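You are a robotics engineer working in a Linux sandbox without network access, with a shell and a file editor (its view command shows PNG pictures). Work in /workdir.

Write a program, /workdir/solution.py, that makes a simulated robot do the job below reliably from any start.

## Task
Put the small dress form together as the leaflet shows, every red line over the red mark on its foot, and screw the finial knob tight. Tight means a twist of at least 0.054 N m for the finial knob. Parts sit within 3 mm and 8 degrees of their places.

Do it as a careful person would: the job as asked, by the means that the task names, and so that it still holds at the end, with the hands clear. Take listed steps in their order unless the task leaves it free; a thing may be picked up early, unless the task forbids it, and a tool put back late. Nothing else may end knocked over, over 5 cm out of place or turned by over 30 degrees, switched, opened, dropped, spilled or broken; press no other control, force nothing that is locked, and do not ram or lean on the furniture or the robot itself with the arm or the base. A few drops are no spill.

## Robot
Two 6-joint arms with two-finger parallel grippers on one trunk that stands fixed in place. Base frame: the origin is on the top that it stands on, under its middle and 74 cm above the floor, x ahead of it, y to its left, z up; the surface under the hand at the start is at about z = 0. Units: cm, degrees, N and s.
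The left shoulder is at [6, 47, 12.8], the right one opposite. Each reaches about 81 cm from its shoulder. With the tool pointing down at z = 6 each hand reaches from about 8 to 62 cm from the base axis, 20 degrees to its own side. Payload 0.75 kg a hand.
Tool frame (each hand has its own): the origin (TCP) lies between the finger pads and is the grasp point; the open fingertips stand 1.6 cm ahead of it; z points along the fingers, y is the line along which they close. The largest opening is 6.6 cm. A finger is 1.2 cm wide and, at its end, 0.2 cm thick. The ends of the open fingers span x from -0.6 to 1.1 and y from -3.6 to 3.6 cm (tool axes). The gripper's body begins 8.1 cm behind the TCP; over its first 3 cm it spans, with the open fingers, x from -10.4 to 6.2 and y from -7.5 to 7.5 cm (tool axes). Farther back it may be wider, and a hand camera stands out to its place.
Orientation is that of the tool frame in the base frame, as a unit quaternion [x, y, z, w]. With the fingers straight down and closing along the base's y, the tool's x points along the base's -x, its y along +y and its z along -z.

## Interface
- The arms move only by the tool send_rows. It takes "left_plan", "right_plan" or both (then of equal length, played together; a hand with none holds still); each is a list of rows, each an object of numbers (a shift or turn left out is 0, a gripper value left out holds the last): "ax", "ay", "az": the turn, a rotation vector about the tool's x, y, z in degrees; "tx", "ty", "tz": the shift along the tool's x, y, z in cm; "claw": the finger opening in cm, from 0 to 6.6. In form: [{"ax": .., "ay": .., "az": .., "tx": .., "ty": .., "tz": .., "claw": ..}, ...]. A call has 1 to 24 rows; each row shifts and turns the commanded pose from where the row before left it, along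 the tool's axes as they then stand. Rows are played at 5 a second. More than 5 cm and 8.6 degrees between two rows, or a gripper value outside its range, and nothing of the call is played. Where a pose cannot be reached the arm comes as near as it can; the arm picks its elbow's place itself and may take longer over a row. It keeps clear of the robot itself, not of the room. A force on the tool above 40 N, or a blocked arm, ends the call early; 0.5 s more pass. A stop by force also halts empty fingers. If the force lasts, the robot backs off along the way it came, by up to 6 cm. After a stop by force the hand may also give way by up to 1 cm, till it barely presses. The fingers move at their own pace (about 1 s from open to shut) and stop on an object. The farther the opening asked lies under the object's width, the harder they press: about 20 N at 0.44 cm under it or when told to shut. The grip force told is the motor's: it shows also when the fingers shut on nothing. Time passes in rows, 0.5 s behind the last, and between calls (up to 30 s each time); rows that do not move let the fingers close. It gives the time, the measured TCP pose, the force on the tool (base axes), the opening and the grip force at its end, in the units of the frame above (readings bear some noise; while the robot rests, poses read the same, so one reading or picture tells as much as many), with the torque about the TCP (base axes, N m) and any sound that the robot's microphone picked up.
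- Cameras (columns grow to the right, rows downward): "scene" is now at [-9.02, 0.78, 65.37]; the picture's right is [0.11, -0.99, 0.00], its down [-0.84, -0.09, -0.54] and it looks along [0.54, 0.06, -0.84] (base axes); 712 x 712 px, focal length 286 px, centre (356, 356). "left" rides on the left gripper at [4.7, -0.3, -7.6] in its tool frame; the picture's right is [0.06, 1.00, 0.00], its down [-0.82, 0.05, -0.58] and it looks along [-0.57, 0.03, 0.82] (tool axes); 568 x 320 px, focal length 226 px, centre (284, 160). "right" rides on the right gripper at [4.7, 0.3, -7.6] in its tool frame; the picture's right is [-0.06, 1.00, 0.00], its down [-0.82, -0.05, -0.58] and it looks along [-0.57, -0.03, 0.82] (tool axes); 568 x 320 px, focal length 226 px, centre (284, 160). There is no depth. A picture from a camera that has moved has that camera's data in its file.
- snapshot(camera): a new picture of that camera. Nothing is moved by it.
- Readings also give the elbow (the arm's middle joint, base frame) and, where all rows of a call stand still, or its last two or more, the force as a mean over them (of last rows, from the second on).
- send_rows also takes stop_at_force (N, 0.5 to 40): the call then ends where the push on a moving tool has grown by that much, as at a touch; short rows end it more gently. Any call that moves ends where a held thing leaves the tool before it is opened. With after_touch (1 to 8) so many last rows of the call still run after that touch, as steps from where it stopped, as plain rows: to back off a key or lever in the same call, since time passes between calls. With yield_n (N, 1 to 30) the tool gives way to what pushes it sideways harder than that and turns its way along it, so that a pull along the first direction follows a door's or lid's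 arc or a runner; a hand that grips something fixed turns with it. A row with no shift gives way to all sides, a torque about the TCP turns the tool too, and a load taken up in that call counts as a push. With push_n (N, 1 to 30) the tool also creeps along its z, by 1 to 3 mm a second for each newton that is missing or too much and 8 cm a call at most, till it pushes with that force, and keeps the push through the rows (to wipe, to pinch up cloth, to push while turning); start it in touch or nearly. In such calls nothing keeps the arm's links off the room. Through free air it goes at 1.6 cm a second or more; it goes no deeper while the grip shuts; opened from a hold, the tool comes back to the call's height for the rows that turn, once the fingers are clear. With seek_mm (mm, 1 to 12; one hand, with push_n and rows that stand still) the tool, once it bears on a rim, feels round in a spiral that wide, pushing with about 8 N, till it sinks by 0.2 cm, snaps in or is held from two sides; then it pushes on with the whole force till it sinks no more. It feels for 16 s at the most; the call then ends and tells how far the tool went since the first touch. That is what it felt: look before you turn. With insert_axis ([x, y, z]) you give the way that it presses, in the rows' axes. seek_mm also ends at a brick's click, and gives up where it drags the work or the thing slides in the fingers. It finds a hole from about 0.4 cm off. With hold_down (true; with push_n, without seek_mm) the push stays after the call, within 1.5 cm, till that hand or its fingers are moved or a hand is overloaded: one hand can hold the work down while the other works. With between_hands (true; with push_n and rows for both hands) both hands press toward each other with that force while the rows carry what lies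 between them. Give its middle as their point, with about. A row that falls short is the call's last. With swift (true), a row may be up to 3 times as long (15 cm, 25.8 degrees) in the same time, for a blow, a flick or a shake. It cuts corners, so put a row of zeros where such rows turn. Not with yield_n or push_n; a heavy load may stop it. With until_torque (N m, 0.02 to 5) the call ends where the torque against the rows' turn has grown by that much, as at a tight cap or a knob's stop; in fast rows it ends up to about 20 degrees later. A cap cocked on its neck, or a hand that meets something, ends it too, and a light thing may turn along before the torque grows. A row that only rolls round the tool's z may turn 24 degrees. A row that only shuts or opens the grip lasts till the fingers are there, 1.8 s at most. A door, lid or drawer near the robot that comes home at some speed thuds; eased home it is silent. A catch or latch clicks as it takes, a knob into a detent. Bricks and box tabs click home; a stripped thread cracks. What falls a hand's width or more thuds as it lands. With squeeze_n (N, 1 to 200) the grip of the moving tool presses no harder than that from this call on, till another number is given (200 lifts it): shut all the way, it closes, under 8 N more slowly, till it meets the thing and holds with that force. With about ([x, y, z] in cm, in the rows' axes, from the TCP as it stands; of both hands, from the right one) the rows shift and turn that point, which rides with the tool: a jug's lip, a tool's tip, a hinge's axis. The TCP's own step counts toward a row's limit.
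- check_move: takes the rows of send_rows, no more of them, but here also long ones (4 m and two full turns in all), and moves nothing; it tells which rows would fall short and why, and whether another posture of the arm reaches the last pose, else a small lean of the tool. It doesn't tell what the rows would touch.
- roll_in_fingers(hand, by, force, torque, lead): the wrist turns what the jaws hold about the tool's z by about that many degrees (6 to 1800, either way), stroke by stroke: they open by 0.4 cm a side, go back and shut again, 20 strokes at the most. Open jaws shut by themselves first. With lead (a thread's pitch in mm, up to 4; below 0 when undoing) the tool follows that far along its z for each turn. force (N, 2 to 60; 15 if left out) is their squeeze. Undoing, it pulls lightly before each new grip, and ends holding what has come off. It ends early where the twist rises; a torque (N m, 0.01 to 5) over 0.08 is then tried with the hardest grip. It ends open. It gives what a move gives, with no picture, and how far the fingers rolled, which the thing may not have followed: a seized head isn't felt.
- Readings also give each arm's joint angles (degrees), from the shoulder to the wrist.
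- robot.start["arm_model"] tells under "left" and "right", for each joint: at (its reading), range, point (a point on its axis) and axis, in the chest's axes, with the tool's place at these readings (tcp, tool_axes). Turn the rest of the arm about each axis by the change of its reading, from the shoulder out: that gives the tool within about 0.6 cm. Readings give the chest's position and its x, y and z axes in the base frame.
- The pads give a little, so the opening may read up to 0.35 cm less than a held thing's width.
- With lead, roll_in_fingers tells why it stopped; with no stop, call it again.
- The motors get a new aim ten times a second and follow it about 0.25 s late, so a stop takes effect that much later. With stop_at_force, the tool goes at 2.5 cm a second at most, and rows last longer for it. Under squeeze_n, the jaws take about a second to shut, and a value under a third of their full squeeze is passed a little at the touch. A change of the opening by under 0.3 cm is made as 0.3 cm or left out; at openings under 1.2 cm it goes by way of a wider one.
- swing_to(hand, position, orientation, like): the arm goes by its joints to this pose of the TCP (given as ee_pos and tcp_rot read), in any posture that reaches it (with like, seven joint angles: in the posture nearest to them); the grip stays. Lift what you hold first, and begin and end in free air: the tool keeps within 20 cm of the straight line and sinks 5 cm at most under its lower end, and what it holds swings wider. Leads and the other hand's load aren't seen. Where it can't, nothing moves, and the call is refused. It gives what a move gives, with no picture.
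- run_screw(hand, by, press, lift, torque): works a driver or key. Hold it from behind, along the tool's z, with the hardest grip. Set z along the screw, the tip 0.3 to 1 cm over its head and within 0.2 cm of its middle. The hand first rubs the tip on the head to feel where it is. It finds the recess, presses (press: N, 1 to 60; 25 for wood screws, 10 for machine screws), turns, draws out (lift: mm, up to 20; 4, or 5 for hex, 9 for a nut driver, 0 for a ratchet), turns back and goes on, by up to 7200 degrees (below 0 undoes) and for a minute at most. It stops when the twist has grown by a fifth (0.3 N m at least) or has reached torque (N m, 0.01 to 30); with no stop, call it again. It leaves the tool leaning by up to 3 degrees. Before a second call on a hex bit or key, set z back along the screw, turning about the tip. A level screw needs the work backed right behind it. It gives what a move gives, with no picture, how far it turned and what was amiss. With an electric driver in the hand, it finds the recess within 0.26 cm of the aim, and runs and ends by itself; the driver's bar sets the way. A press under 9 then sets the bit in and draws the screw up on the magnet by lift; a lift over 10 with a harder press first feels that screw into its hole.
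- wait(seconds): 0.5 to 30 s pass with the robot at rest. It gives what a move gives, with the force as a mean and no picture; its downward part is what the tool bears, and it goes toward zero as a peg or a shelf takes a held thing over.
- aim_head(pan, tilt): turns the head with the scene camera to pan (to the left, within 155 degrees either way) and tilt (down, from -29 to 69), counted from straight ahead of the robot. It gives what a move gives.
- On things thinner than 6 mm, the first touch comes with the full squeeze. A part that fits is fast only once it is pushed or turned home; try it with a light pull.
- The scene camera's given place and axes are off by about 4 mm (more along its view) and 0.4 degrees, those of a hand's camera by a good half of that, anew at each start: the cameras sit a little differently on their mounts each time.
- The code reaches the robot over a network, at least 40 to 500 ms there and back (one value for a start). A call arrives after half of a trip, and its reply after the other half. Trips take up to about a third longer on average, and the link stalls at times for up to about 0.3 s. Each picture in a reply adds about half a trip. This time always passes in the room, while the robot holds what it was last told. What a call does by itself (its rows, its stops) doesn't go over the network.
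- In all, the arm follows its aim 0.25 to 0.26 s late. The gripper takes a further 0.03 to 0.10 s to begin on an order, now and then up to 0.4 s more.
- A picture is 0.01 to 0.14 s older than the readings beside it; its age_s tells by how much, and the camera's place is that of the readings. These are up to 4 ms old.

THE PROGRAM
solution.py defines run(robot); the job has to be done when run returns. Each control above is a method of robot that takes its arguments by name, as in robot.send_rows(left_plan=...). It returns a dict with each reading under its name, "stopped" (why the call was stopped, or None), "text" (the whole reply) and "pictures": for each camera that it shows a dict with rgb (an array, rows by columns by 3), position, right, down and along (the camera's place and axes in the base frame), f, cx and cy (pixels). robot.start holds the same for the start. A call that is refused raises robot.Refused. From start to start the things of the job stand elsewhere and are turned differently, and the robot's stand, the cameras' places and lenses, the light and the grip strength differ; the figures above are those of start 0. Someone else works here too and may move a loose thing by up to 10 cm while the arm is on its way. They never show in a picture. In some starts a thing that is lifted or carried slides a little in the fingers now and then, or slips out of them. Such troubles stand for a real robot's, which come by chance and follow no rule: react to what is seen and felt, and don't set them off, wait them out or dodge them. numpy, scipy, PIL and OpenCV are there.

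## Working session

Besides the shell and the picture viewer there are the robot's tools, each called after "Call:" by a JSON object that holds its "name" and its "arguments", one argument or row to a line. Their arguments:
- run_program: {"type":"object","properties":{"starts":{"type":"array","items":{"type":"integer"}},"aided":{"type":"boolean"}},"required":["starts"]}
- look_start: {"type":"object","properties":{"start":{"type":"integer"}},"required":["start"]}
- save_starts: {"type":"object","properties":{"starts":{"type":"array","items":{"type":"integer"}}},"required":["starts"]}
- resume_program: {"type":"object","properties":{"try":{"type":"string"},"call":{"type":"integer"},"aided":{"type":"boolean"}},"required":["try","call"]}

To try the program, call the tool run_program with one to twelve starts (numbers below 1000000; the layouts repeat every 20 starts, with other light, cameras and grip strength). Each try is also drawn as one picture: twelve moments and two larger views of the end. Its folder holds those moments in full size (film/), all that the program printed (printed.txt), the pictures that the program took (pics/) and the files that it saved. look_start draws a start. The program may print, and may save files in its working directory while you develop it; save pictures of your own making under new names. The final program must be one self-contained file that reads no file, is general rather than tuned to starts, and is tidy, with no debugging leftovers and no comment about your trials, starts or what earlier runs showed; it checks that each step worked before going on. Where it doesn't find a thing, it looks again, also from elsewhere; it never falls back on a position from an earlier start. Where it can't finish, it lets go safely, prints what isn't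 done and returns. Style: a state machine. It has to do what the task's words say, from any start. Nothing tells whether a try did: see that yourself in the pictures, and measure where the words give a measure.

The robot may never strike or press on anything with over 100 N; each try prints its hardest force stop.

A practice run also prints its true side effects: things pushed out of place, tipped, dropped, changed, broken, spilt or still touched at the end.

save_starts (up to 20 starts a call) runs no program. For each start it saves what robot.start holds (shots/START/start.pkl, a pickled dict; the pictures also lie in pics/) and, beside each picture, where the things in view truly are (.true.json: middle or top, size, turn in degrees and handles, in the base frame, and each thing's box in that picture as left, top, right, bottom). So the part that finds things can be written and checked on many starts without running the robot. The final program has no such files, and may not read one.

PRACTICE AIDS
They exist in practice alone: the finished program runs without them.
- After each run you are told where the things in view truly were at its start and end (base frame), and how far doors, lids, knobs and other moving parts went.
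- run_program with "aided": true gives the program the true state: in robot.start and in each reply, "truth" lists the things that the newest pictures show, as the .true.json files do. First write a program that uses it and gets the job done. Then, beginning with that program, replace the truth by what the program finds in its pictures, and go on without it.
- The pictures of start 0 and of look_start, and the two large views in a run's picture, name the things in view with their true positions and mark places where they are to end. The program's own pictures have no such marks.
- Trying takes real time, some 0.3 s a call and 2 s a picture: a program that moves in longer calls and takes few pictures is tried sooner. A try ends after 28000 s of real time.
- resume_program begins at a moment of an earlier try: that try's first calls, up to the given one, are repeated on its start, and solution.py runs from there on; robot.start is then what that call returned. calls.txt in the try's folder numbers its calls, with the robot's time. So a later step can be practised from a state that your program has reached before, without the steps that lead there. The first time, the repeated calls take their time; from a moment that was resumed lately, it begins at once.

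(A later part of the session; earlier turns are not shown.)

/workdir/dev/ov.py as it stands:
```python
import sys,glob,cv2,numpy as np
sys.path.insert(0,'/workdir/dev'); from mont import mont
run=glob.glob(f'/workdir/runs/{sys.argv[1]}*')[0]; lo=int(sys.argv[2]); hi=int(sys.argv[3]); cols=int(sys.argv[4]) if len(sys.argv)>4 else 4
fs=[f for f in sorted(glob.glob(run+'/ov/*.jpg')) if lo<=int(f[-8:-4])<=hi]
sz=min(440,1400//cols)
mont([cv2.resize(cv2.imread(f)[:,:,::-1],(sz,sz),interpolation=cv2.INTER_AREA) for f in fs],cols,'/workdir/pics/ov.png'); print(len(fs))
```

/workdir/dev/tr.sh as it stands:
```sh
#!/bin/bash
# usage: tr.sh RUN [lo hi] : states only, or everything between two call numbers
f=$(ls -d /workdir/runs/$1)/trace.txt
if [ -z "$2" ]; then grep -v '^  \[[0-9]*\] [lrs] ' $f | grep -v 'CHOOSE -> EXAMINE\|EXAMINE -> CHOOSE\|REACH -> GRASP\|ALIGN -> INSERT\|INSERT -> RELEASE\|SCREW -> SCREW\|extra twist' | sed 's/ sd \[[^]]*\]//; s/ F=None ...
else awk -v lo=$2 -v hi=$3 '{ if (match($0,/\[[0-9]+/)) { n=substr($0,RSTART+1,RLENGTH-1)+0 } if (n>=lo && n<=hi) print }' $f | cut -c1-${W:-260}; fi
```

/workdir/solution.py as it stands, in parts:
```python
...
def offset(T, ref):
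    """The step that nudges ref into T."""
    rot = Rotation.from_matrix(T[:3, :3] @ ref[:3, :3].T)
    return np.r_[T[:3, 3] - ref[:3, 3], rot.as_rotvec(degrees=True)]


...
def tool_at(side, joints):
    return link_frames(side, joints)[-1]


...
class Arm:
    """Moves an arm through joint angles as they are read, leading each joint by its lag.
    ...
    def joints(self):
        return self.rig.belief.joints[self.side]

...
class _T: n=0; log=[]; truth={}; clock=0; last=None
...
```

View /workdir/pics/a.png

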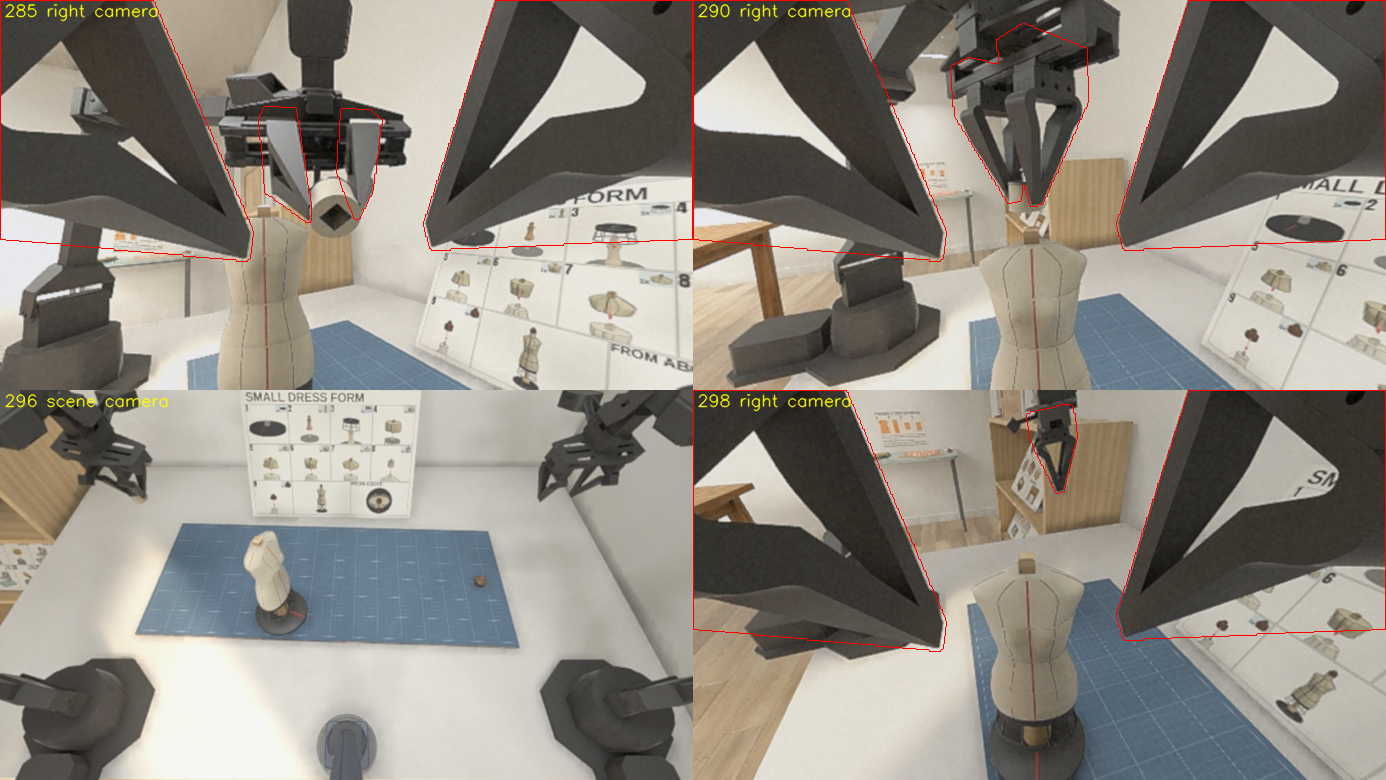

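```bash
cd /workdir && export W=150; dev/tr.sh 020_start63 | grep -v 'RELEASE -> CHOOSE\|GRASP -> ALIGN' | head -48; echo; dev/tr.sh 020_start64 | grep -v 'RELEASE -> CHOOSE\|GRASP -> ALIGN' | head -50
```

```text
[10 14s] WAKE -> SURVEY  cpu 1.0
[11 14s] SURVEY -> CHOOSE  cpu 2.9
[31 79s] KNOWN foot d0.3 t0/0 y-2 | colu d0.1 t0/0 y2 | hem  d0.8 t14/14 y1 | hip d0.3 t0/0 y-1 | wais d0.3 t0/0 y-0 | bust d0.6 t0/0 y0 | shou d0.1 t
[31 79s] CHOOSE -> REACH waist left fits=False from [33.61 17.63] tilt 0 to [45.11 19.87] tilt 0 hand tilt 0/0
[44 104s] GRASP -> SET_DOWN waist w=1.08 inhand [0.07 0.02 0.12]
  [46] send_rows -> stopped in row 13 (left hand): the held thing left the tool; the commanded pose is now the measured one | left joints allow a turn
SET_DOWN: the left arm was stopped in row 13 (left hand): the held thing left the tool; the commanded pose is now the measured one
[48 115s] RECOVER -> SURVEY 
[52 122s] SURVEY -> CHOOSE 
[54 128s] CHOOSE -> REACH waist left fits=False from [37.08 18.02] tilt 0 to [45.11 19.86] tilt 0 hand tilt 0/0
REACH: the waist is not where it was
[62 144s] RECOVER -> SURVEY 
[66 151s] SURVEY -> CHOOSE 
[68 157s] CHOOSE -> REACH foot left fits=False from [36.5   1.83] tilt 0 to [28.63 21.68] tilt 0 hand tilt 0/0
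[78 176s] GRASP -> SLIDE foot w=1.18 inhand [-0.01  0.01  0.04]
[86 198s] SLIDE -> CHOOSE 
[86 198s] CHOOSE -> REACH column left fits=True from [22.23 -6.43] tilt 0 to [28.49 21.87] tilt 0 hand tilt 0/0
[122 267s] CHOOSE -> REACH hem cage left fits=True from [21.51  9.75] tilt 14 to [28.48 21.9 ] tilt 0 hand tilt 14/0
[155 330s] CHOOSE -> REACH hip left fits=True from [ 38.21 -11.7 ] tilt 0 to [28.45 21.92] tilt 0 hand tilt 30/30
[188 402s] CHOOSE -> REACH waist left fits=True from [43.47 15.42] tilt 0 to [28.44 21.97] tilt 0 hand tilt 0/0
[217 459s] CHOOSE -> REACH bust left fits=True from [49.63  1.85] tilt 0 to [28.45 22.  ] tilt 0 hand tilt 15/15
[244 519s] INSERT -> ALIGN bust astray [-0.03 -0.01  1.74  0.51  0.18  0.19] F=[-2.7, 3.0, -3.1] true [28.2, 22.0, 20.9] yaw -18.0 tilt 1
[259 538s] CHOOSE -> REACH shoulder right fits=False from [ 29.02 -25.96] tilt 0 to [26.02 -0.86] tilt 0 hand tilt 0/0
[271 563s] GRASP -> SET_DOWN shoulder w=1.08 inhand [ 0.07  0.06 -0.04]
[282 586s] SET_DOWN -> CHOOSE 
[282 586s] CHOOSE -> REACH shoulder left fits=True from [26.02 -0.99] tilt 0 to [28.44 22.06] tilt 0 hand tilt 0/0
[316 653s] CHOOSE -> REACH neck left fits=True from [52.34 30.78] tilt 0 to [28.4  22.09] tilt 0 hand tilt 0/0
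[329 680s] GRASP -> READ_SOCKET neck w=2.51 inhand [-0.01 -0.01 -0.24]
[335 701s] READ_SOCKET -> ALIGN 
ALIGN: the neck and the form are not seen as expected
[342 719s] RECOVER -> SURVEY 
[346 733s] SURVEY -> CHOOSE 
[346 733s] CHOOSE -> CHECK_FORM 
[348 739s] CHECK_FORM -> CHOOSE 
[348 739s] CHOOSE -> SURVEY 
[350 745s] SURVEY -> CHOOSE 
[350 745s] CHOOSE -> SURVEY 
[351 745s] SURVEY -> SWEEP 
[364 782s] SWEEP -> SURVEY 
[366 788s] SURVEY -> SWEEP 
[379 824s] SWEEP -> SURVEY 
[381 830s] SURVEY -> SWEEP 
[394 865s] SWEEP -> SURVEY 
SURVEY: not found: shoulder
[394 865s] SURVEY -> LEAVE 
[404 887s] SET_DOWN -> CHOOSE 
[409 904s] LEAVE -> DONE  cpu 1.2
Not done: these parts are not fitted or not tight: waist, bust, shoulder, neck, knob

[10 13s] WAKE -> SURVEY  cpu 1.1
[11 13s] SURVEY -> CHOOSE  cpu 2.7
[36 91s] KNOWN foot d0.4 t0/0 y0 | colu d0.2 t94/94 | hem  d0.4 t0/0 y0 | hip d0.2 t0/0 y-1 | wais d0.4 t0/0 y-0 | bust d0.1 t0/0 y-0 | shou d0.2 t0/0
[36 91s] CHOOSE -> REACH foot right fits=False from [44.24  2.18] tilt 0 to [ 23.98 -12.01] tilt 0 hand tilt 30/30
[47 110s] GRASP -> SLIDE foot w=1.17 inhand [ 0.03 -0.01 -0.06]
[55 131s] SLIDE -> CHOOSE 
[55 131s] CHOOSE -> REACH column right fits=True from [ 15.22 -18.58] tilt 94 to [ 24.25 -12.14] tilt 0 hand tilt 36/60 cpu 1.1
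[89 191s] CHOOSE -> REACH hem cage right fits=True from [23.51  3.76] tilt 0 to [ 24.25 -12.12] tilt 0 hand tilt 0/0
[118 245s] CHOOSE -> REACH hip right fits=True from [ 41.55 -11.45] tilt 0 to [ 24.25 -12.12] tilt 0 hand tilt 0/0
[146 295s] CHOOSE -> REACH waist left fits=False from [45.48 36.59] tilt 0 to [22.44  5.52] tilt 0 hand tilt 0/0
[158 319s] GRASP -> SET_DOWN waist w=1.09 inhand [ 0.04  0.01 -0.03]
[169 340s] SET_DOWN -> CHOOSE 
[169 340s] CHOOSE -> REACH waist right fits=True from [22.42  5.56] tilt 0 to [ 24.23 -12.08] tilt 0 hand tilt 0/0
[211 407s] INSERT -> ALIGN waist astray [ 0.02 -0.07  1.77  0.03 -0.03 -0.1 ] F=[-0.6, -2.1, -2.7] true [23.9, -12.0, 17.2] yaw -163.0 tilt 0
INSERT: the waist does not go on
[239 438s] RECOVER -> SURVEY 
[243 454s] SURVEY -> CHOOSE 
[243 454s] CHOOSE -> CHECK_FORM 
[245 459s] CHECK_FORM -> CHOOSE 
[245 459s] CHOOSE -> ALIGN 
INSERT: the waist does not go on
[272 497s] RECOVER -> SURVEY 
[276 513s] SURVEY -> CHOOSE 
[276 513s] CHOOSE -> CHECK_FORM 
[278 518s] CHECK_FORM -> CHOOSE 
[278 518s] CHOOSE -> SET_DOWN 
[287 535s] SET_DOWN -> CHOOSE 
[287 535s] CHOOSE -> REACH waist right fits=True from [39.01 -5.33] tilt 0 to [ 24.23 -12.08] tilt 0 hand tilt 0/0
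[321 595s] CHOOSE -> REACH bust left fits=False from [38.26 13.81] tilt 0 to [22.12  5.55] tilt 0 hand tilt 0/0
[333 620s] GRASP -> SET_DOWN bust w=1.09 inhand [ 0.05  0.01 -0.1 ]
[344 645s] SET_DOWN -> CHOOSE 
[344 645s] CHOOSE -> REACH bust right fits=True from [22.11  5.45] tilt 0 to [ 24.26 -12.11] tilt 0 hand tilt 0/0
[386 715s] INSERT -> ALIGN bust astray [ 0.04 -0.08  1.74  0.2   0.12 -0.06] F=[-1.9, -4.2, -3.8] true [23.8, -11.6, 20.9] yaw -164.0 tilt 1
INSERT: the bust does not go on
[413 746s] RECOVER -> SURVEY 
[417 758s] SURVEY -> CHOOSE 
[417 758s] CHOOSE -> CHECK_FORM 
[419 764s] CHECK_FORM -> CHOOSE 
[419 764s] CHOOSE -> ALIGN 
INSERT: the bust does not go on
[448 805s] RECOVER -> SURVEY 
[452 817s] SURVEY -> CHOOSE 
[452 817s] CHOOSE -> CHECK_FORM 
[454 823s] CHECK_FORM -> CHOOSE 
[454 823s] CHOOSE -> SET_DOWN 
SET_DOWN: no free way for the right arm
[456 829s] RECOVER -> SURVEY 
[458 834s] SURVEY -> CHOOSE 
[458 834s] CHOOSE -> CHECK_FORM 
[460 840s] CHECK_FORM -> CHOOSE 
```

```bash
cd /workdir && export W=150; dev/tr.sh 020_start74 | grep -v 'RELEASE -> CHOOSE\|GRASP -> ALIGN' | head -42; echo; dev/tr.sh 020_start62 | grep -v 'RELEASE -> CHOOSE\|GRASP -> ALIGN'; grep 'extra tw\|SCREW ->' runs/020_start62/trace.txt | cut -c1-150
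```

```text
[10 13s] WAKE -> SURVEY  cpu 1.1
[11 13s] SURVEY -> CHOOSE  cpu 2.3
[36 90s] KNOWN foot d0.4 t0/0 y-0 | colu d0.4 t0/0 y0 | hem  d0.3 t0/0 y-0 | hip d0.4 t0/0 y0 | wais d0.2 t0/0 y1 | bust d0.6 t0/0 y1 | shou d0.5 t0/0
[36 90s] CHOOSE -> REACH foot right fits=False from [30.63 -3.99] tilt 0 to [ 27.95 -13.38] tilt 0 hand tilt 0/0
REACH: the foot is not where it was
[44 108s] RECOVER -> SURVEY 
[48 116s] SURVEY -> CHOOSE 
[50 121s] CHOOSE -> REACH hip right fits=False from [ 36.52 -17.9 ] tilt 0 to [ 38.95 -29.89] tilt 0 hand tilt 0/0
[61 141s] GRASP -> SET_DOWN hip w=1.09 inhand [-0.21 -0.01 -0.12]
[72 167s] SET_DOWN -> CHOOSE 
[72 167s] CHOOSE -> REACH foot right fits=False from [38.7  -4.01] tilt 0 to [ 27.95 -13.38] tilt 0 hand tilt 0/0
[83 190s] GRASP -> SLIDE foot w=1.17 inhand [-0.01  0.01 -0.05]
[91 209s] SLIDE -> CHOOSE 
[91 209s] CHOOSE -> REACH column right fits=True from [ 19.32 -15.32] tilt 0 to [ 28.31 -13.51] tilt 0 hand tilt 0/0
[123 265s] CHOOSE -> REACH hem cage right fits=True from [24.24 12.45] tilt 0 to [ 28.3  -13.51] tilt 0 hand tilt 30/30
[165 342s] INSERT -> ALIGN hem cage astray [-0.03 -0.03  2.79 -0.31 -0.3   1.01] F=[1.9, 4.1, -0.6] true [28.1, -13.7, 9.8] yaw 19.0 tilt 1
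INSERT: the hem cage does not go on
[191 373s] RECOVER -> SURVEY 
[195 389s] SURVEY -> CHOOSE 
[195 389s] CHOOSE -> CHECK_FORM 
[197 395s] CHECK_FORM -> CHOOSE 
[197 395s] CHOOSE -> ALIGN 
  [199] send_rows -> stopped in row 9 (right hand): the held thing left the tool; the commanded pose is now the measured one | right joints allow a tu
ALIGN: the right arm was stopped in row 9 (right hand): the held thing left the tool; the commanded pose is now the measured one
[201 408s] RECOVER -> SURVEY 
[207 426s] SURVEY -> CHOOSE 
[211 436s] CHOOSE -> CHECK_FORM 
[213 440s] CHECK_FORM -> CHOOSE 
CHOOSE: no hand can bring the hem cage to its place
[214 443s] RECOVER -> SURVEY 
[216 448s] SURVEY -> CHOOSE 
[216 448s] CHOOSE -> CHECK_FORM 
[218 453s] CHECK_FORM -> CHOOSE 
CHOOSE: no hand can bring the hem cage to its place
[219 455s] RECOVER -> SURVEY 
[221 459s] SURVEY -> CHOOSE 
[221 459s] CHOOSE -> CHECK_FORM 
[223 464s] CHECK_FORM -> CHOOSE 
CHOOSE: no hand can bring the hem cage to its place
[224 466s] RECOVER -> SURVEY 
[226 470s] SURVEY -> CHOOSE 
[226 470s] CHOOSE -> CHECK_FORM 

[10 12s] WAKE -> SURVEY  cpu 1.0
[11 12s] SURVEY -> CHOOSE  cpu 2.9
[31 64s] KNOWN foot d0.3 t0/0 y-1 | colu d0.3 t0/0 y1 | hem  d0.3 t1/0 y-1 | hip d0.4 t0/0 y-0 | wais d0.2 t12/13 y-0 | bust d0.2 t0/0 y-0 | shou d0.5
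[31 64s] CHOOSE -> REACH foot left fits=False from [37.93 -1.07] tilt 0 to [27.88 11.14] tilt 0 hand tilt 15/15
[43 85s] GRASP -> SLIDE foot w=1.18 inhand [-0.08 -0.   -0.01]
[51 104s] SLIDE -> CHOOSE 
[51 104s] CHOOSE -> REACH column left fits=True from [23.66 -2.95] tilt 0 to [28.04 11.18] tilt 0 hand tilt 0/0
[86 153s] CHOOSE -> REACH hem cage right fits=False from [ 21.95 -11.74] tilt 1 to [26.53 -6.3 ] tilt 0 hand tilt 1/0
[99 176s] GRASP -> SET_DOWN hem cage w=5.04 inhand [ 0.1   0.01 -0.09]
[110 193s] SET_DOWN -> CHOOSE 
[110 193s] CHOOSE -> REACH hem cage left fits=True from [26.51 -6.14] tilt 0 to [28.05 11.14] tilt 0 hand tilt 0/0
[144 245s] CHOOSE -> REACH hip right fits=False from [ 37.34 -15.58] tilt 0 to [26.4 -6.3] tilt 0 hand tilt 0/0
[156 266s] GRASP -> SET_DOWN hip w=1.09 inhand [0.17 0.04 0.04]
  [161] send_rows -> stopped in row 7 (right hand): the held thing left the tool; the commanded pose is now the measured one | right joints allow a tu
SET_DOWN: the right arm was stopped in row 7 (right hand): the held thing left the tool; the commanded pose is now the measured one
[163 280s] RECOVER -> SURVEY 
[167 287s] SURVEY -> CHOOSE 
[169 293s] CHOOSE -> CHECK_FORM 
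[172 303s] CHECK_FORM -> CHOOSE 
[172 303s] CHOOSE -> REACH hip left fits=True from [26.54 -6.25] tilt 0 to [28.06 11.15] tilt 0 hand tilt 15/15
[200 342s] CHOOSE -> REACH waist left fits=True from [55.1  28.35] tilt 12 to [28.02 11.15] tilt 0 hand tilt 12/15
[233 393s] CHOOSE -> REACH bust left fits=True from [50.33 14.84] tilt 0 to [28.02 11.12] tilt 0 hand tilt 0/0
[267 447s] CHOOSE -> REACH shoulder right fits=False from [ 28.51 -36.27] tilt 0 to [26.26 -6.31] tilt 0 hand tilt 0/0
[279 468s] GRASP -> SET_DOWN shoulder w=1.07 inhand [ 0.01  0.02 -0.02]
[290 489s] SET_DOWN -> CHOOSE 
[290 489s] CHOOSE -> REACH shoulder left fits=True from [26.28 -6.34] tilt 0 to [28.02 11.1 ] tilt 0 hand tilt 15/15
[320 535s] CHOOSE -> REACH neck left fits=True from [34.86 21.82] tilt 0 to [27.98 11.08] tilt 0 hand tilt 0/0
[332 554s] GRASP -> READ_SOCKET neck w=2.48 inhand [ 0.06  0.   -0.12]
[339 575s] READ_SOCKET -> ALIGN 
[357 600s] CHOOSE -> REACH knob right fits=False from [ 37.78 -29.77] tilt 0 to [23.42 -6.64] tilt 0 hand tilt 0/0 cpu 1.1
[375 632s] GRASP -> SET_DOWN knob w=2.58 inhand [-0.09  0.03  0.03]
[386 651s] SET_DOWN -> CHOOSE 
[386 651s] CHOOSE -> REACH knob left fits=True from [23.37 -6.46] tilt 0 to [27.98 11.09] tilt 0 hand tilt 0/0
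[420 709s] INSERT -> SCREW knob astray [ 0.01 -0.04  0.58  0.19 -0.15 -0.24] true [28.2, 11.2, 28.2] yaw -165.0 tilt 1
[513 865s] SCREW -> TIGHTEN gap -0.02 free 0.022 twisted [ -4.3  -8.6 -12.5 -15.5 -19.9] true [-5, -9, -11, -16, -21, -26, -32, 6]
[538 897s] TIGHTEN -> INSPECT gap -0.06 free 0.022 twisted [ -4.8  -9.4 -13.6 -16.7 -21. ] true [-4, 0, -2, -6, -10, -14, -18, 17]
[540 902s] INSPECT -> STRAIGHTEN gap -0.06 free 0.022 twisted [  1.1  -2.1  -7.2  -9.5 -13.9] true [-4, 0, -2, -6, -10, -14, -18, 17]
[554 922s] STRAIGHTEN -> INSPECT gap -0.04 free 0.022 twisted [ 5.6  2.9 -0.7  2.3 -0.6] true [2, 6, 3, -1, 2, 0, -4, 31] cpu 1.0
[556 924s] INSPECT -> STRAIGHTEN gap -0.04 free 0.022 twisted [ 5.6  2.8 -0.7  2.1 -0.1] true [2, 6, 3, -1, 2, 0, -4, 31]
[568 940s] STRAIGHTEN -> INSPECT gap -0.05 free 0.022 twisted [6.7 4.1 0.6 3.4 0.5] true [3, 7, 4, 0, 3, 0, -4, 31]
[570 941s] INSPECT -> STRAIGHTEN gap -0.05 free 0.022 twisted [7.3 4.  0.4 3.2 0.1] true [3, 7, 4, 0, 3, 0, -4, 31]
[583 958s] STRAIGHTEN -> INSPECT gap -0.04 free 0.022 twisted [ 3.9  1.5 -2.6 -0.3  0. ] true [3, 4, 2, -2, 0, 0, -3, 32]
[585 959s] INSPECT -> LEAVE gap -0.04 free 0.022 twisted [ 4.8  1.7 -2.4 -0.2 -0.1] true [3, 4, 2, -2, 0, 0, -3, 32]
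[588 970s] LEAVE -> DONE 
Done: the form is put together and its knob is tight.
[422 712s] SCREW -> SCREW gap 0.58 free 0.000 twisted [0.3 0.  0.  0.5 0.2] true [0, 0, 0, 0, 0, 0, -1, 17] cpu 0.0
[432 728s] SCREW -> SCREW gap 0.47 free 0.013 twisted [ 0.2 -0.1 -0.2  0.3 -0.2] true [-2, -5, -6, -11, -15, -19, -21, 59] cpu 0.3
[443 746s] SCREW -> SCREW gap 0.39 free 0.023 twisted [ -3.4  -7.2 -10.8 -13.9 -18. ] true [-4, -6, -8, -12, -16, -20, -23, 101] cpu 0.3
[452 762s] SCREW -> SCREW gap 0.30 free 0.022 twisted [ -3.8  -8.  -11.9 -15.3 -19.7] true [-4, -7, -9, -13, -17, -20, -22, 144] cpu 0.3
[462 778s] SCREW -> SCREW gap 0.21 free 0.021 twisted [ -3.8  -8.1 -12.  -15.4 -19.8] true [-4, -7, -9, -13, -16, -20, -20, -170] cpu 0.3
[474 797s]   extra twist 0.001 at 26 w=2.5
[479 807s] SCREW -> SCREW gap 0.13 free 0.026 twisted [ -3.9  -8.1 -12.1 -15.4 -19.7] true [-4, -7, -9, -13, -17, -21, -23, -128] cpu 0.3
[489 821s]   extra twist 0.022 at -120 w=2.58
[497 838s] SCREW -> SCREW gap 0.04 free 0.027 twisted [ -4.4  -8.8 -12.8 -16.  -20.3] true [-4, -7, -8, -13, -17, -20, -21, -83] cpu 0.3
[513 865s]   extra twist 0.080 at 120 w=2.58
[513 865s] SCREW -> TIGHTEN gap -0.02 free 0.022 twisted [ -4.3  -8.6 -12.5 -15.5 -19.9] true [-5, -9, -11, -16, -21, -26, -32, 6] cpu 0.3
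[527 883s]   extra twist 0.088 at 124 w=2.52
[532 890s]   extra twist 0.117 at 128 w=2.52
[537 896s]   extra twist 0.187 at 131 w=2.5
```

```bash
cd /workdir && W=200 dev/tr.sh 020_start64 186 238 | grep -v 'hem cage n\|column n'; python dev/ov.py 020_start64 200 238 4
```

```text
  [187] r waist n=133 share=0.71 moved=[-0.   -0.01 -0.04  0.   -0.16  0.01]
  [187] r hip n=41 share=0.78 moved=[-0.01 -0.01  0.01  0.05 -0.2   0.05]
  [188] l waist n=147 share=0.81 moved=[ 0.02 -0.    0.03  0.22  0.25  0.05]
  [188] l hip n=195 share=0.84 moved=[0.01 0.02 0.   0.09 0.06 0.05]
  [193] r waist n=132 share=0.70 moved=[-0.02  0.   -0.03 -0.06 -0.07 -0.06]
  [193] r hip n=47 share=0.80 moved=[-0.   -0.02  0.01  0.04 -0.13  0.12]
  [194] l waist n=150 share=0.73 moved=[ 0.   -0.    0.   -0.02  0.05  0.04]
  [194] l hip n=179 share=0.79 moved=[ 0.02  0.01 -0.01  0.15  0.09  0.04]
  [199] r waist n=132 share=0.70 moved=[-0.01  0.   -0.02 -0.01 -0.04 -0.08]
  [199] r hip n=50 share=0.84 moved=[ 0.01 -0.01  0.01  0.03 -0.09  0.1 ]
  [200] l waist n=150 share=0.74 moved=[-0.02  0.01  0.03  0.01  0.04 -0.03]
  [200] l hip n=184 share=0.82 moved=[0.01 0.01 0.   0.08 0.06 0.03]
  [203] r waist n=131 share=0.71 moved=[-0.01  0.   -0.02 -0.02 -0.01 -0.04]
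  [203] r hip n=50 share=0.84 moved=[ 0.02 -0.01  0.01  0.04 -0.03  0.09]
  [204] l waist n=146 share=0.76 moved=[-0.02  0.01  0.01 -0.03  0.02 -0.01]
  [204] l hip n=182 share=0.82 moved=[ 0.01  0.01  0.01  0.04  0.05 -0.  ]
  [207] r waist n=131 share=0.71 moved=[-0.01  0.   -0.02 -0.   -0.01 -0.03]
  [207] r hip n=52 share=0.85 moved=[ 0.01 -0.01  0.01  0.03 -0.05  0.08]
  [208] l waist n=152 share=0.75 moved=[-0.02  0.   -0.   -0.03  0.02 -0.01]
  [208] l hip n=183 share=0.83 moved=[ 0.01  0.01 -0.01  0.06  0.04 -0.01]
[208 402s] ALIGN -> INSERT waist astray [-0.02 -0.22  1.58 -0.11 -0.24 -0.52] sd [0.01 0.02 0.01 0.14 0.12 0.16] F=None true [23.9, -12.1, 17.0] yaw -164.0 tilt 1 cpu 1.2
  [210] l waist n=153 share=0.78 moved=[-0.07  0.11 -0.01 -0.01  0.37 -0.49]
  [210] l hip n=174 share=0.80 moved=[ 0.02  0.01 -0.01  0.07  0.06 -0.04]
[211 407s] INSERT -> ALIGN waist astray [ 0.02 -0.07  1.77  0.03 -0.03 -0.1 ] sd [0.07 0.09 0.04 0.39 0.33 0.52] F=[-0.6, -2.1, -2.7] true [23.9, -12.0, 17.2] yaw -163.0 tilt 0 cpu 0.1
  [214] r waist n=131 share=0.72 moved=[ 0.02  0.   -0.02 -0.1  -0.44  0.48]
  [214] r hip n=43 share=0.84 moved=[ 0.01 -0.02  0.01  0.01 -0.03  0.24]
  [215] l waist n=148 share=0.81 moved=[-0.01  0.    0.06  0.27  0.22  0.15]
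  [215] l hip n=196 share=0.82 moved=[-0.    0.02  0.   -0.01  0.04 -0.07]
  [217] r waist n=131 share=0.68 moved=[-0.01  0.   -0.03 -0.16 -0.11 -0.11]
  [217] r hip n=51 share=0.85 moved=[ 0.01 -0.    0.    0.02 -0.02  0.15]
  [218] l waist n=149 share=0.77 moved=[-0.    0.    0.   -0.03  0.09 -0.01]
  [218] l hip n=187 share=0.84 moved=[ 0.01  0.01 -0.    0.04  0.   -0.07]
  [223] r waist n=131 share=0.68 moved=[-0.01  0.   -0.02 -0.06 -0.03 -0.05]
  [223] r hip n=49 share=0.83 moved=[ 0.   -0.01  0.01  0.02 -0.03  0.07]
  [224] l waist n=145 share=0.79 moved=[0.01 0.   0.03 0.04 0.07 0.02]
  [224] l hip n=183 share=0.83 moved=[ 0.01  0.01 -0.01  0.03  0.04 -0.04]
  [228] r waist n=130 share=0.69 moved=[-0.01  0.   -0.02 -0.04 -0.04 -0.04]
  [228] r hip n=47 share=0.82 moved=[ 0.01 -0.    0.01  0.01 -0.04  0.09]
  [229] l waist n=152 share=0.76 moved=[-0.02  0.    0.    0.02  0.02 -0.02]
  [229] l hip n=185 share=0.80 moved=[ 0.01  0.01 -0.01  0.04  0.01 -0.05]
  [232] r waist n=131 share=0.66 moved=[-0.01 -0.   -0.02 -0.06 -0.04 -0.01]
  [232] r hip n=48 share=0.78 moved=[ 0.02 -0.    0.    0.02  0.01  0.06]
  [233] l waist n=147 share=0.76 moved=[0.   0.   0.02 0.01 0.06 0.  ]
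  [233] l hip n=181 share=0.77 moved=[ 0.02  0.01 -0.    0.03  0.04 -0.02]
[233 429s] ALIGN -> INSERT waist astray [-0.07 -0.18  1.47  0.3  -0.09 -0.56] sd [0.01 0.02 0.01 0.12 0.11 0.16] F=None true [23.9, -12.1, 16.8] yaw -164.0 tilt 0 cpu 1.2
  [235] l waist n=152 share=0.77 moved=[-0.03  0.16 -0.02  0.13  0.4  -0.23]
  [235] l hip n=172 share=0.76 moved=[ 0.02  0.01 -0.    0.03  0.03 -0.01]
INSERT: the waist does not go on
17
```

View /workdir/pics/ov.png

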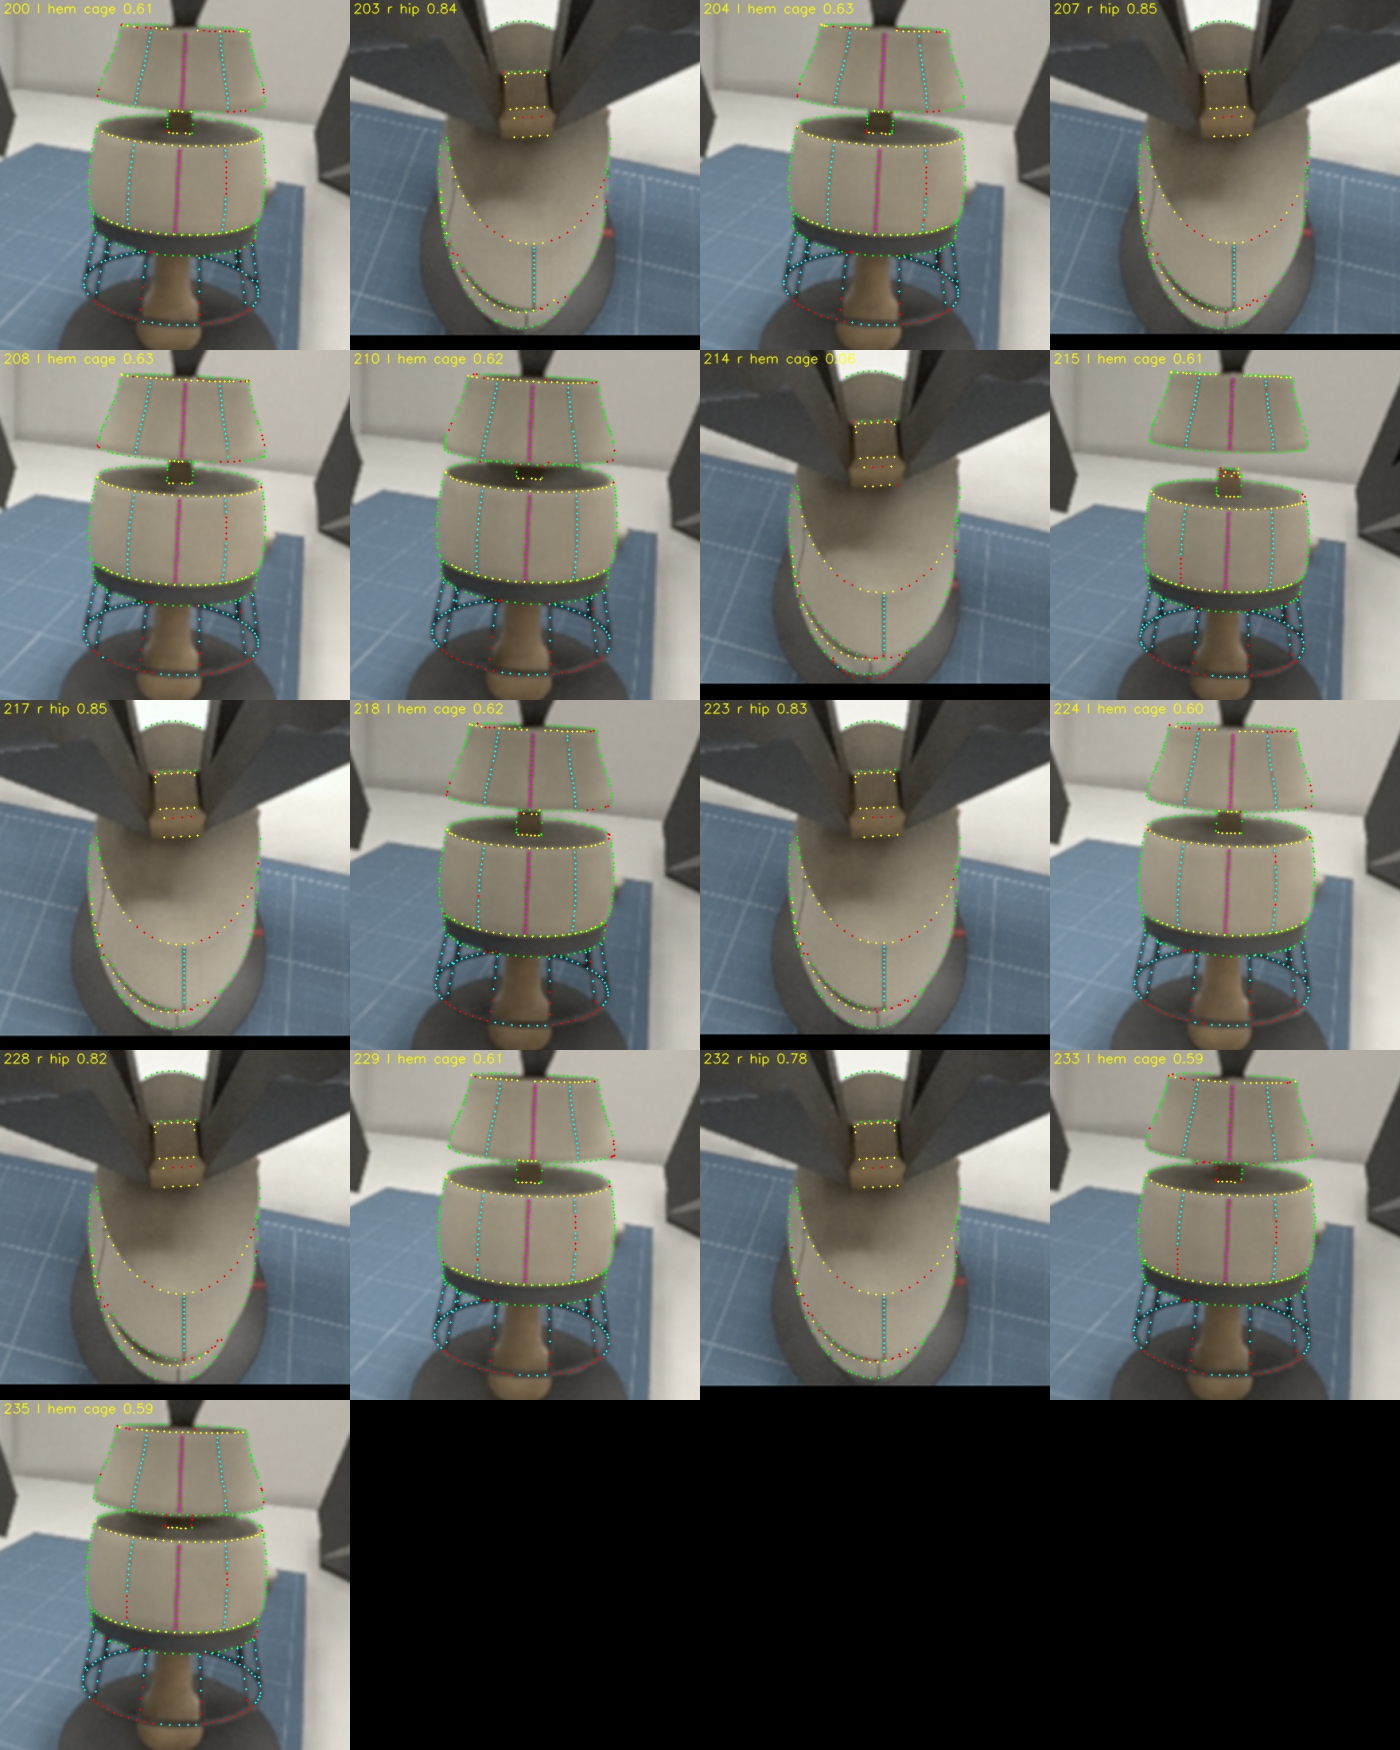

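```bash
cd /workdir && cat > dev/x9.py <<'E'
_drive1=Arm.drive
def _drive2(self,path,learn=True,ease=1):
    b=self.joints.copy(); c=None if self.command is None else self.command.copy(); _drive1(self,path,learn,ease)
    if c is not None and len(path)==1:
        print(f'  [{_T.n}] {self.side[0]} want {path[-1]-b} cmd {self.command-c} got {self.joints-b} lead {self.command-self.joints} miss {offset(tool_at(self.side,self.joints),tool_at(self.side,path[-1]))[:3]}')
Arm.drive=_drive2
E
cat runs/020_start64/solution.py dev/x9.py > /tmp/s.py; time python dev/replay.py 020_start64 /tmp/s.py /tmp/rp >/dev/null; grep 'want\|ALIGN ->\|INSERT ->' /tmp/rp/trace.txt | awk '{ if (match($0,/\[[0-9]+/)) { n=substr($0,RSTART+1,RLENGTH-1)+0 } if (n>=186 && n<=236) print }' | sed 's/  */ /g; s/\[ /[/g; s/ \]/]/g' | cut -c1-215
```

```text
 [190] r want [0.03 -0.13 0.59 -0.09 -0.61 0.05] cmd [-0.14 -1.33 0.45 -0.05 -0.46 -0.] got [0.03 -0.03 0.41 -0.57 -0.34 -0.04] lead [0.02 -1.51 0.08 0.05 -0.3 -0.04] miss [0.15 -0.09 0.03]
 [191] r want [-0. -0.09 0.18 0.48 -0.26 0.09] cmd [-0. -0.04 0.08 0.45 -0.12 -0.] got [-0.01 -0.08 0.11 0.06 -0.12 -0.01] lead [0.02 -1.47 0.06 0.43 -0.3 -0.04] miss [0.12 -0.08 0.03]
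 [192] r want [0. -0.01 0.07 0.42 -0.14 0.09] cmd [-0. 0.63 0.03 0.19 -0.06 0.] got [0. 0.01 0.28 0.51 -0.24 0.09] lead [0.02 -0.86 -0.19 0.11 -0.12 -0.13] miss [-0.05 -0.02 -0.13]
 [195] r want [-0.09 -0.28 0.09 -0.27 0.13 0.05] cmd [-0.18 -0.69 0.02 -0.24 0.37 -0.03] got [-0.1 -0.18 0.2 -0.15 0.4 0.03] lead [-0.13 -1.57 -0.18 -0.2 -0.05 -0.11] miss [-0.09 -0.09 -0.12]
 [196] r want [0.01 -0.1 -0.11 -0.12 -0.26 0.01] cmd [0.16 -0.05 -0.82 -0.06 -0.5 -0.] got [0.03 -0.05 -0.31 -0.36 -0.15 -0.06] lead [0. -1.57 -0.69 0.1 -0.4 -0.05] miss [0.08 0.01 0.07]
 [197] r want [-0.02 -0.05 0.19 0.23 -0.11 0.08] cmd [-0. -0.02 0.84 0.34 -0.04 -0.] got [-0.03 -0.19 0.25 0.44 -0.32 0.05] lead [0.04 -1.4 -0.09 0. -0.12 -0.11] miss [-0.04 0.06 0.07]
 [198] r want [0.02 0.14 -0.06 -0.21 0.21 0.02] cmd [-0. 1.32 -0.78 -0.33 0.47 -0.] got [0.06 0.04 0.04 -0.22 0.05 0.07] lead [-0.02 -0.12 -0.91 -0.11 0.3 -0.18] miss [-0.02 0.02 0.02]
 [201] r want [-0.08 -0.16 0.23 -0.23 0.15 -0.03] cmd [-0.14 -1.2 0.73 -0.02 0.06 -0.05] got [-0.06 -0.18 0.15 -0.27 0.58 0.06] lead [-0.15 -1.43 -0.01 -0.08 -0.22 -0.22] miss [-0.06 -0.1 0.06]
 [202] r want [-0.02 0.01 0.08 0.03 -0.42 -0.09] cmd [0.14 0.64 0.03 0.13 -0.55 -0.] got [0.02 -0.06 0.08 -0.11 -0.49 0.03] lead [-0.04 -0.73 -0.05 0.16 -0.28 -0.25] miss [0.02 0.01 0.05]
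 [205] r want [-0.07 -0.17 0.24 -0.11 0.14 -0.03] cmd [-0.17 -0.67 0.02 -0.13 0.38 -0.05] got [-0.02 -0.19 0.22 -0.26 0.32 0.13] lead [-0.2 -1.42 -0.03 0.05 -0.13 -0.29] miss [-0.01 -0.06 0.03]
 [206] r want [-0.05 0.02 0.02 0.15 -0.18 -0.16] cmd [-0.03 0.64 -0.37 0.3 -0.44 -0.18] got [0. -0. -0.04 0.12 -0.15 -0.] lead [-0.23 -0.77 -0.37 0.23 -0.42 -0.47] miss [-0.02 0.02 0.05]
[208 402s] ALIGN -> INSERT waist astray [-0.02 -0.22 1.58 -0.11 -0.24 -0.52] sd [0.01 0.02 0.01 0.14 0.12 0.16] F=None true [23.9, -12.1, 17.0] yaw -164.0 tilt 1 cpu 2.4
[211 407s] INSERT -> ALIGN waist astray [0.02 -0.07 1.77 0.03 -0.03 -0.1] sd [0.07 0.09 0.04 0.39 0.33 0.52] F=[-0.6, -2.1, -2.7] true [23.9, -12.0, 17.2] yaw -163.0 tilt 0 cpu 0.2
 [219] r want [-0.21 -0.14 0.54 0.09 -0.15 -0.25] cmd [-0.06 0.02 0.32 0.39 -0.29 -0.55] got [-0.19 -0.29 0.57 -0.11 -0.2 -0.05] lead [-0.27 -1.39 0.07 0.45 -0.29 -0.64] miss [0.04 -0.04 0.09]
 [220] r want [-0.02 0.15 -0.03 0.19 0.05 -0.2] cmd [0.15 1.32 -0.39 0.09 0.2 -0.09] got [0.06 0.06 0.25 0.51 -0.27 -0.54] lead [-0.18 -0.14 -0.57 0.03 0.18 -0.19] miss [-0.15 0.06 -0.09]
 [221] r want [-0.08 0.09 -0.29 -0.32 0.33 0.34] cmd [-0.15 0.04 -0.38 -0.37 0.18 0.51] got [-0.03 0.18 -0.19 -0.09 0.37 0.09] lead [-0.3 -0.28 -0.76 -0.26 0. 0.24] miss [-0.12 0.02 -0.11]
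 [222] r want [-0.05 -0.09 -0.1 -0.24 -0.04 0.25] cmd [-0.02 -1.29 -0.05 -0.11 -0.19 0.11] got [-0.03 -0.05 -0.19 -0.29 0.05 0.21] lead [-0.3 -1.53 -0.62 -0.08 -0.24 0.14] miss [0.01 0.01 0.02]
 [225] r want [-0.06 -0.24 0.37 -0.15 -0.07 0.06] cmd [0.01 -0.04 0.82 0.03 0.01 -0.16] got [-0.09 -0.52 0.58 -0.31 -0.05 0.09] lead [-0.25 -1.22 -0.13 0.05 -0.18 -0.11] miss [0.01 -0.14 0.08]
 [226] r want [0.03 0.28 -0.22 0.15 -0.02 -0.04] cmd [0.32 1.36 -0.84 0.29 0. -0.] got [0.05 0.44 -0.39 0.1 0.01 0.04] lead [0.02 -0.3 -0.58 0.24 -0.18 -0.16] miss [0.04 0.07 -0.02]
 [227] r want [-0.02 -0.16 0.17 0.04 -0.03 -0.08] cmd [-0.16 -1.31 0.81 -0.1 0. -0.] got [0.05 -0.21 0.24 0. -0.03 0.05] lead [-0.19 -1.4 -0.01 0.14 -0.15 -0.21] miss [-0.04 -0.01 -0.]
 [230] r want [-0.06 -0.13 0.18 -0.28 -0. -0.05] cmd [-0.16 0.02 -0.04 -0.16 -0.01 -0.02] got [-0.33 -0.27 0.33 -0.2 0.07 -0.24] lead [-0.01 -1.29 -0.12 -0.11 -0.23 0.12] miss [0.09 -0.16 0.01]
 [231] r want [0.27 0.14 -0.16 -0.09 -0.07 0.19] cmd [0.43 1.29 -0.79 -0.04 -0.17 0.19] got [0.34 0.17 -0.03 -0.35 -0.22 0.37] lead [0.09 -0.17 -0.89 0.19 -0.18 -0.06] miss [0.04 -0.01 -0.09]
[233 429s] ALIGN -> INSERT waist astray [-0.07 -0.18 1.47 0.3 -0.09 -0.56] sd [0.01 0.02 0.01 0.12 0.11 0.16] F=None true [23.9, -12.1, 16.8] yaw -164.0 tilt 0 cpu 2.3
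real	1m5.188s
user	1m20.437s
sys	0m1.196s
```

```bash
cd /workdir && cat src/d_kinematics.py src/e_belief.py
```

```text
# ----------------------------------------------------------------------------
# Arm kinematics. Joints: waist, shoulder, elbow, forearm roll, wrist pitch, wrist roll
# ----------------------------------------------------------------------------

SIDES = ("left", "right")
SHOULDERS = {"left": np.array([6.0, 47.0, 12.8]), "right": np.array([6.0, -47.0, 12.8])}
UPPER_ARM, FOREARM, HAND = 30.594, 30.0, 19.97
JOINT_AXES = (2, 1, 1, 2, 1, 2)
LINKS = (0.0, UPPER_ARM, FOREARM, 0.0, 0.0, HAND)
# Narrower than the joints' ranges: the arm stays bent and the wrist off its singularity.
JOINT_MIN = np.array([-150.0, -45.0, 24.0, -150.0, 12.0, -168.0])
JOINT_MAX = np.array([150.0, 77.0, 155.0, 150.0, 120.0, 168.0])


def turns(axis, degrees):
    """A stack of turns about one axis."""
    c, s = np.cos(np.radians(degrees)), np.sin(np.radians(degrees))
    i, j = (axis + 1) % 3, (axis + 2) % 3
    out = np.zeros(np.shape(degrees) + (4, 4))
    out[..., axis, axis] = out[..., 3, 3] = 1
    out[..., i, i], out[..., i, j], out[..., j, i], out[..., j, j] = c, -s, s, c
    return out


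def link_frames(side, joints):
    """The frame at the far end of each link; the last is the tool's. Takes stacks, too."""
    frames, frame = [], shift(*SHOULDERS[side])
    for k, (axis, length) in enumerate(zip(JOINT_AXES, LINKS)):
        frame = frame @ turns(axis, joints[..., k]) @ shift(z=length)
        frames.append(frame)
    return frames


def tool_at(side, joints):
    return link_frames(side, joints)[-1]


def joints_for(side, tool):
    """Joint angles, elbow up, for tool poses. Out of reach the arm is stretched."""
    wrist = tool[..., :3, 3] - HAND * tool[..., :3, 2] - SHOULDERS[side]
    span = norm(wrist)
    waist = np.degrees(np.arctan2(wrist[..., 1], wrist[..., 0]))
    lean = np.degrees(np.arctan2(norm(wrist[..., :2]), wrist[..., 2]))

    def corner(near, far):
        return np.degrees(np.arccos(np.clip((near ** 2 + span ** 2 - far ** 2) / (2 * near * span), -1, 1)))

    shoulder, forearm = lean - corner(UPPER_ARM, FOREARM), lean + corner(FOREARM, UPPER_ARM)
    rest = turns(1, -forearm) @ turns(2, -waist) @ tool
    return np.stack([waist, shoulder, forearm - shoulder,
                     np.degrees(np.arctan2(rest[..., 1, 2], rest[..., 0, 2])),
                     np.degrees(np.arccos(np.clip(rest[..., 2, 2], -1, 1))),
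                     np.degrees(np.arctan2(rest[..., 2, 1], -rest[..., 2, 0]))], -1)


def joint_margin(joints):
    return np.minimum(joints - JOINT_MIN, JOINT_MAX - joints).min(-1)


def jacobian(side, joints):
    """Maps joint steps to the tool's pose step."""
    frames = link_frames(side, joints)
    pivots = [SHOULDERS[side]] + [frame[:3, 3] for frame in frames[:-1]]
    axes = np.array([frame[:3, axis] for frame, axis in zip(frames, JOINT_AXES)])
    return np.r_[np.radians(np.cross(axes, frames[-1][:3, 3] - pivots)).T, axes.T]


def leverage(side, joints):
    """The levers (cm) by which the arm's weight turns each joint."""
    frames = link_frames(side, joints + np.r_[np.zeros((1, 6)), np.eye(6)])
    elbow, wrist, tool = (frames[k][:, 2, 3] for k in (1, 2, 5))
    heights = 0.31 * elbow + 0.52 * wrist + 0.17 * tool
    return np.degrees(heights[0] - heights[1:])


def pointing(azimuth, tilt):
    """A tool that leans from straight down toward azimuth, its camera trailing."""
    return turn(2, azimuth) @ turn(1, 180 - tilt)
# ----------------------------------------------------------------------------
# One Kalman filter over the arms' calibration, the cameras and all things
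# ----------------------------------------------------------------------------

JOINT_PLAY = np.array([0.05, 0.07, 0.07, 0.35, 0.15, 0.2])


def axes_of(T):
    return np.kron(np.eye(2), T[:3, :3])


class Belief:
    """Named frames, each relative to the base or to a parent frame.

    The frames "left" and "right" are the tools. They follow from the joint readings,
    the arm's stand, the joints' constant errors and their play.
    """

    def __init__(self):
        self.slots, self.values, self.parents, self.joints = {}, {}, {}, {}
        self.covariance = np.zeros((0, 0))
        for side in SIDES:
            self.reset(side + " stand", shift(*SHOULDERS[side]), spread(0.5, 0.7))
            self.reset(side + " errors", np.zeros(6), 2.0 ** 2 * np.eye(6))
            self.reset(side + " play", np.zeros(6), np.diag(JOINT_PLAY ** 2))

    def reset(self, name, value, covariance, parent=None):
        if name not in self.slots:
            self.slots[name] = slice(len(self.covariance), len(self.covariance) + 6)
            self.covariance = np.pad(self.covariance, (0, 6))
        slot = self.slots[name]
        self.covariance[slot] = self.covariance[:, slot] = 0
        self.covariance[slot, slot] = covariance
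        self.values[name], self.parents[name] = value, parent

    def loosen(self, name, covariance):
        self.covariance[self.slots[name], self.slots[name]] += covariance

    def attach(self, name, parent):
        """Lets a frame ride on another parent from now on, where it is."""
        self.values[name], rows = self.relation(name, parent)
        change = np.eye(len(self.covariance))
        change[self.slots[name]] = rows
        self.covariance = change @ self.covariance @ change.T
        self.parents[name] = parent

    def read_joints(self, side, joints):
        """Takes a reading. The farther the arm has gone, the less is known of its play."""
        kept = np.exp(-abs(joints - self.joints.get(side, joints)).sum() / 20)
        slot = self.slots[side + " play"]
        self.covariance[slot] *= kept
        self.covariance[:, slot] *= kept
        self.covariance[slot, slot] += (1 - kept ** 2) * np.diag(JOINT_PLAY ** 2)
        self.values[side + " play"] *= kept
        self.joints[side] = joints

    def stand(self, side):
        return self.values[side + " stand"] @ shift(*-SHOULDERS[side])

    def errors(self, side):
        return self.values[side + " errors"] + self.values[side + " play"]

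    def locate(self, name):
        """A frame's pose in the base frame, and how it changes with the state."""
        rows = np.zeros((6, len(self.covariance)))
        if name is None:
            return np.eye(4), rows
        if name in SIDES:
            stand, joints = self.stand(name), self.joints[name] + self.errors(name)
            place = stand @ tool_at(name, joints)
            rows[:, self.slots[name + " stand"]] = lever(place[:3, 3] - carry(stand, SHOULDERS[name]))
            for part in (" errors", " play"):
                rows[:, self.slots[name + part]] = axes_of(stand) @ jacobian(name, joints)
            return place, rows
        base, base_rows = self.locate(self.parents[name])
        place = base @ self.values[name]
        rows[:, self.slots[name]] = axes_of(base)
        return place, rows + lever(place[:3, 3] - base[:3, 3]) @ base_rows

    def relation(self, name, reference):
        place, rows = self.locate(name)
        base, base_rows = self.locate(reference)
        rows = rows - lever(place[:3, 3] - base[:3, 3]) @ base_rows
        return inverse(base) @ place, axes_of(base).T @ rows

    def place(self, name, reference=None):
        return self.relation(name, reference)[0]

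    def expect(self, name, reference):
        """A frame's pose relative to another, with its covariance."""
        place, rows = self.relation(name, reference)
        return place, rows @ self.covariance @ rows.T

    def absorb(self, name, camera, fit, floor):
        """Takes in what a camera has measured of a frame, but no finer than floor."""
        soften = np.linalg.inv(np.eye(6) + fit.information @ floor)
        self.update(name, camera, fit.pose, soften @ fit.information, soften @ fit.pull)

    def insist(self, name, reference, place, covariance):
        """Takes in that a frame is at about this pose, as contact demands."""
        self.update(name, reference, place, np.linalg.inv(covariance), np.zeros(6))

    def update(self, name, reference, place, information, pull):
        expected, rows = self.relation(name, reference)
        shared = self.covariance @ rows.T
        gain = shared @ np.linalg.inv(np.eye(6) + information @ rows @ shared)
        self.covariance -= gain @ information @ shared.T
        self.covariance = (self.covariance + self.covariance.T) / 2
        step = gain @ (pull + information @ offset(place, expected))
        for other, slot in self.slots.items():
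            value = self.values[other]
            self.values[other] = nudged(value, step[slot]) if value.ndim == 2 else value + step[slot]
```

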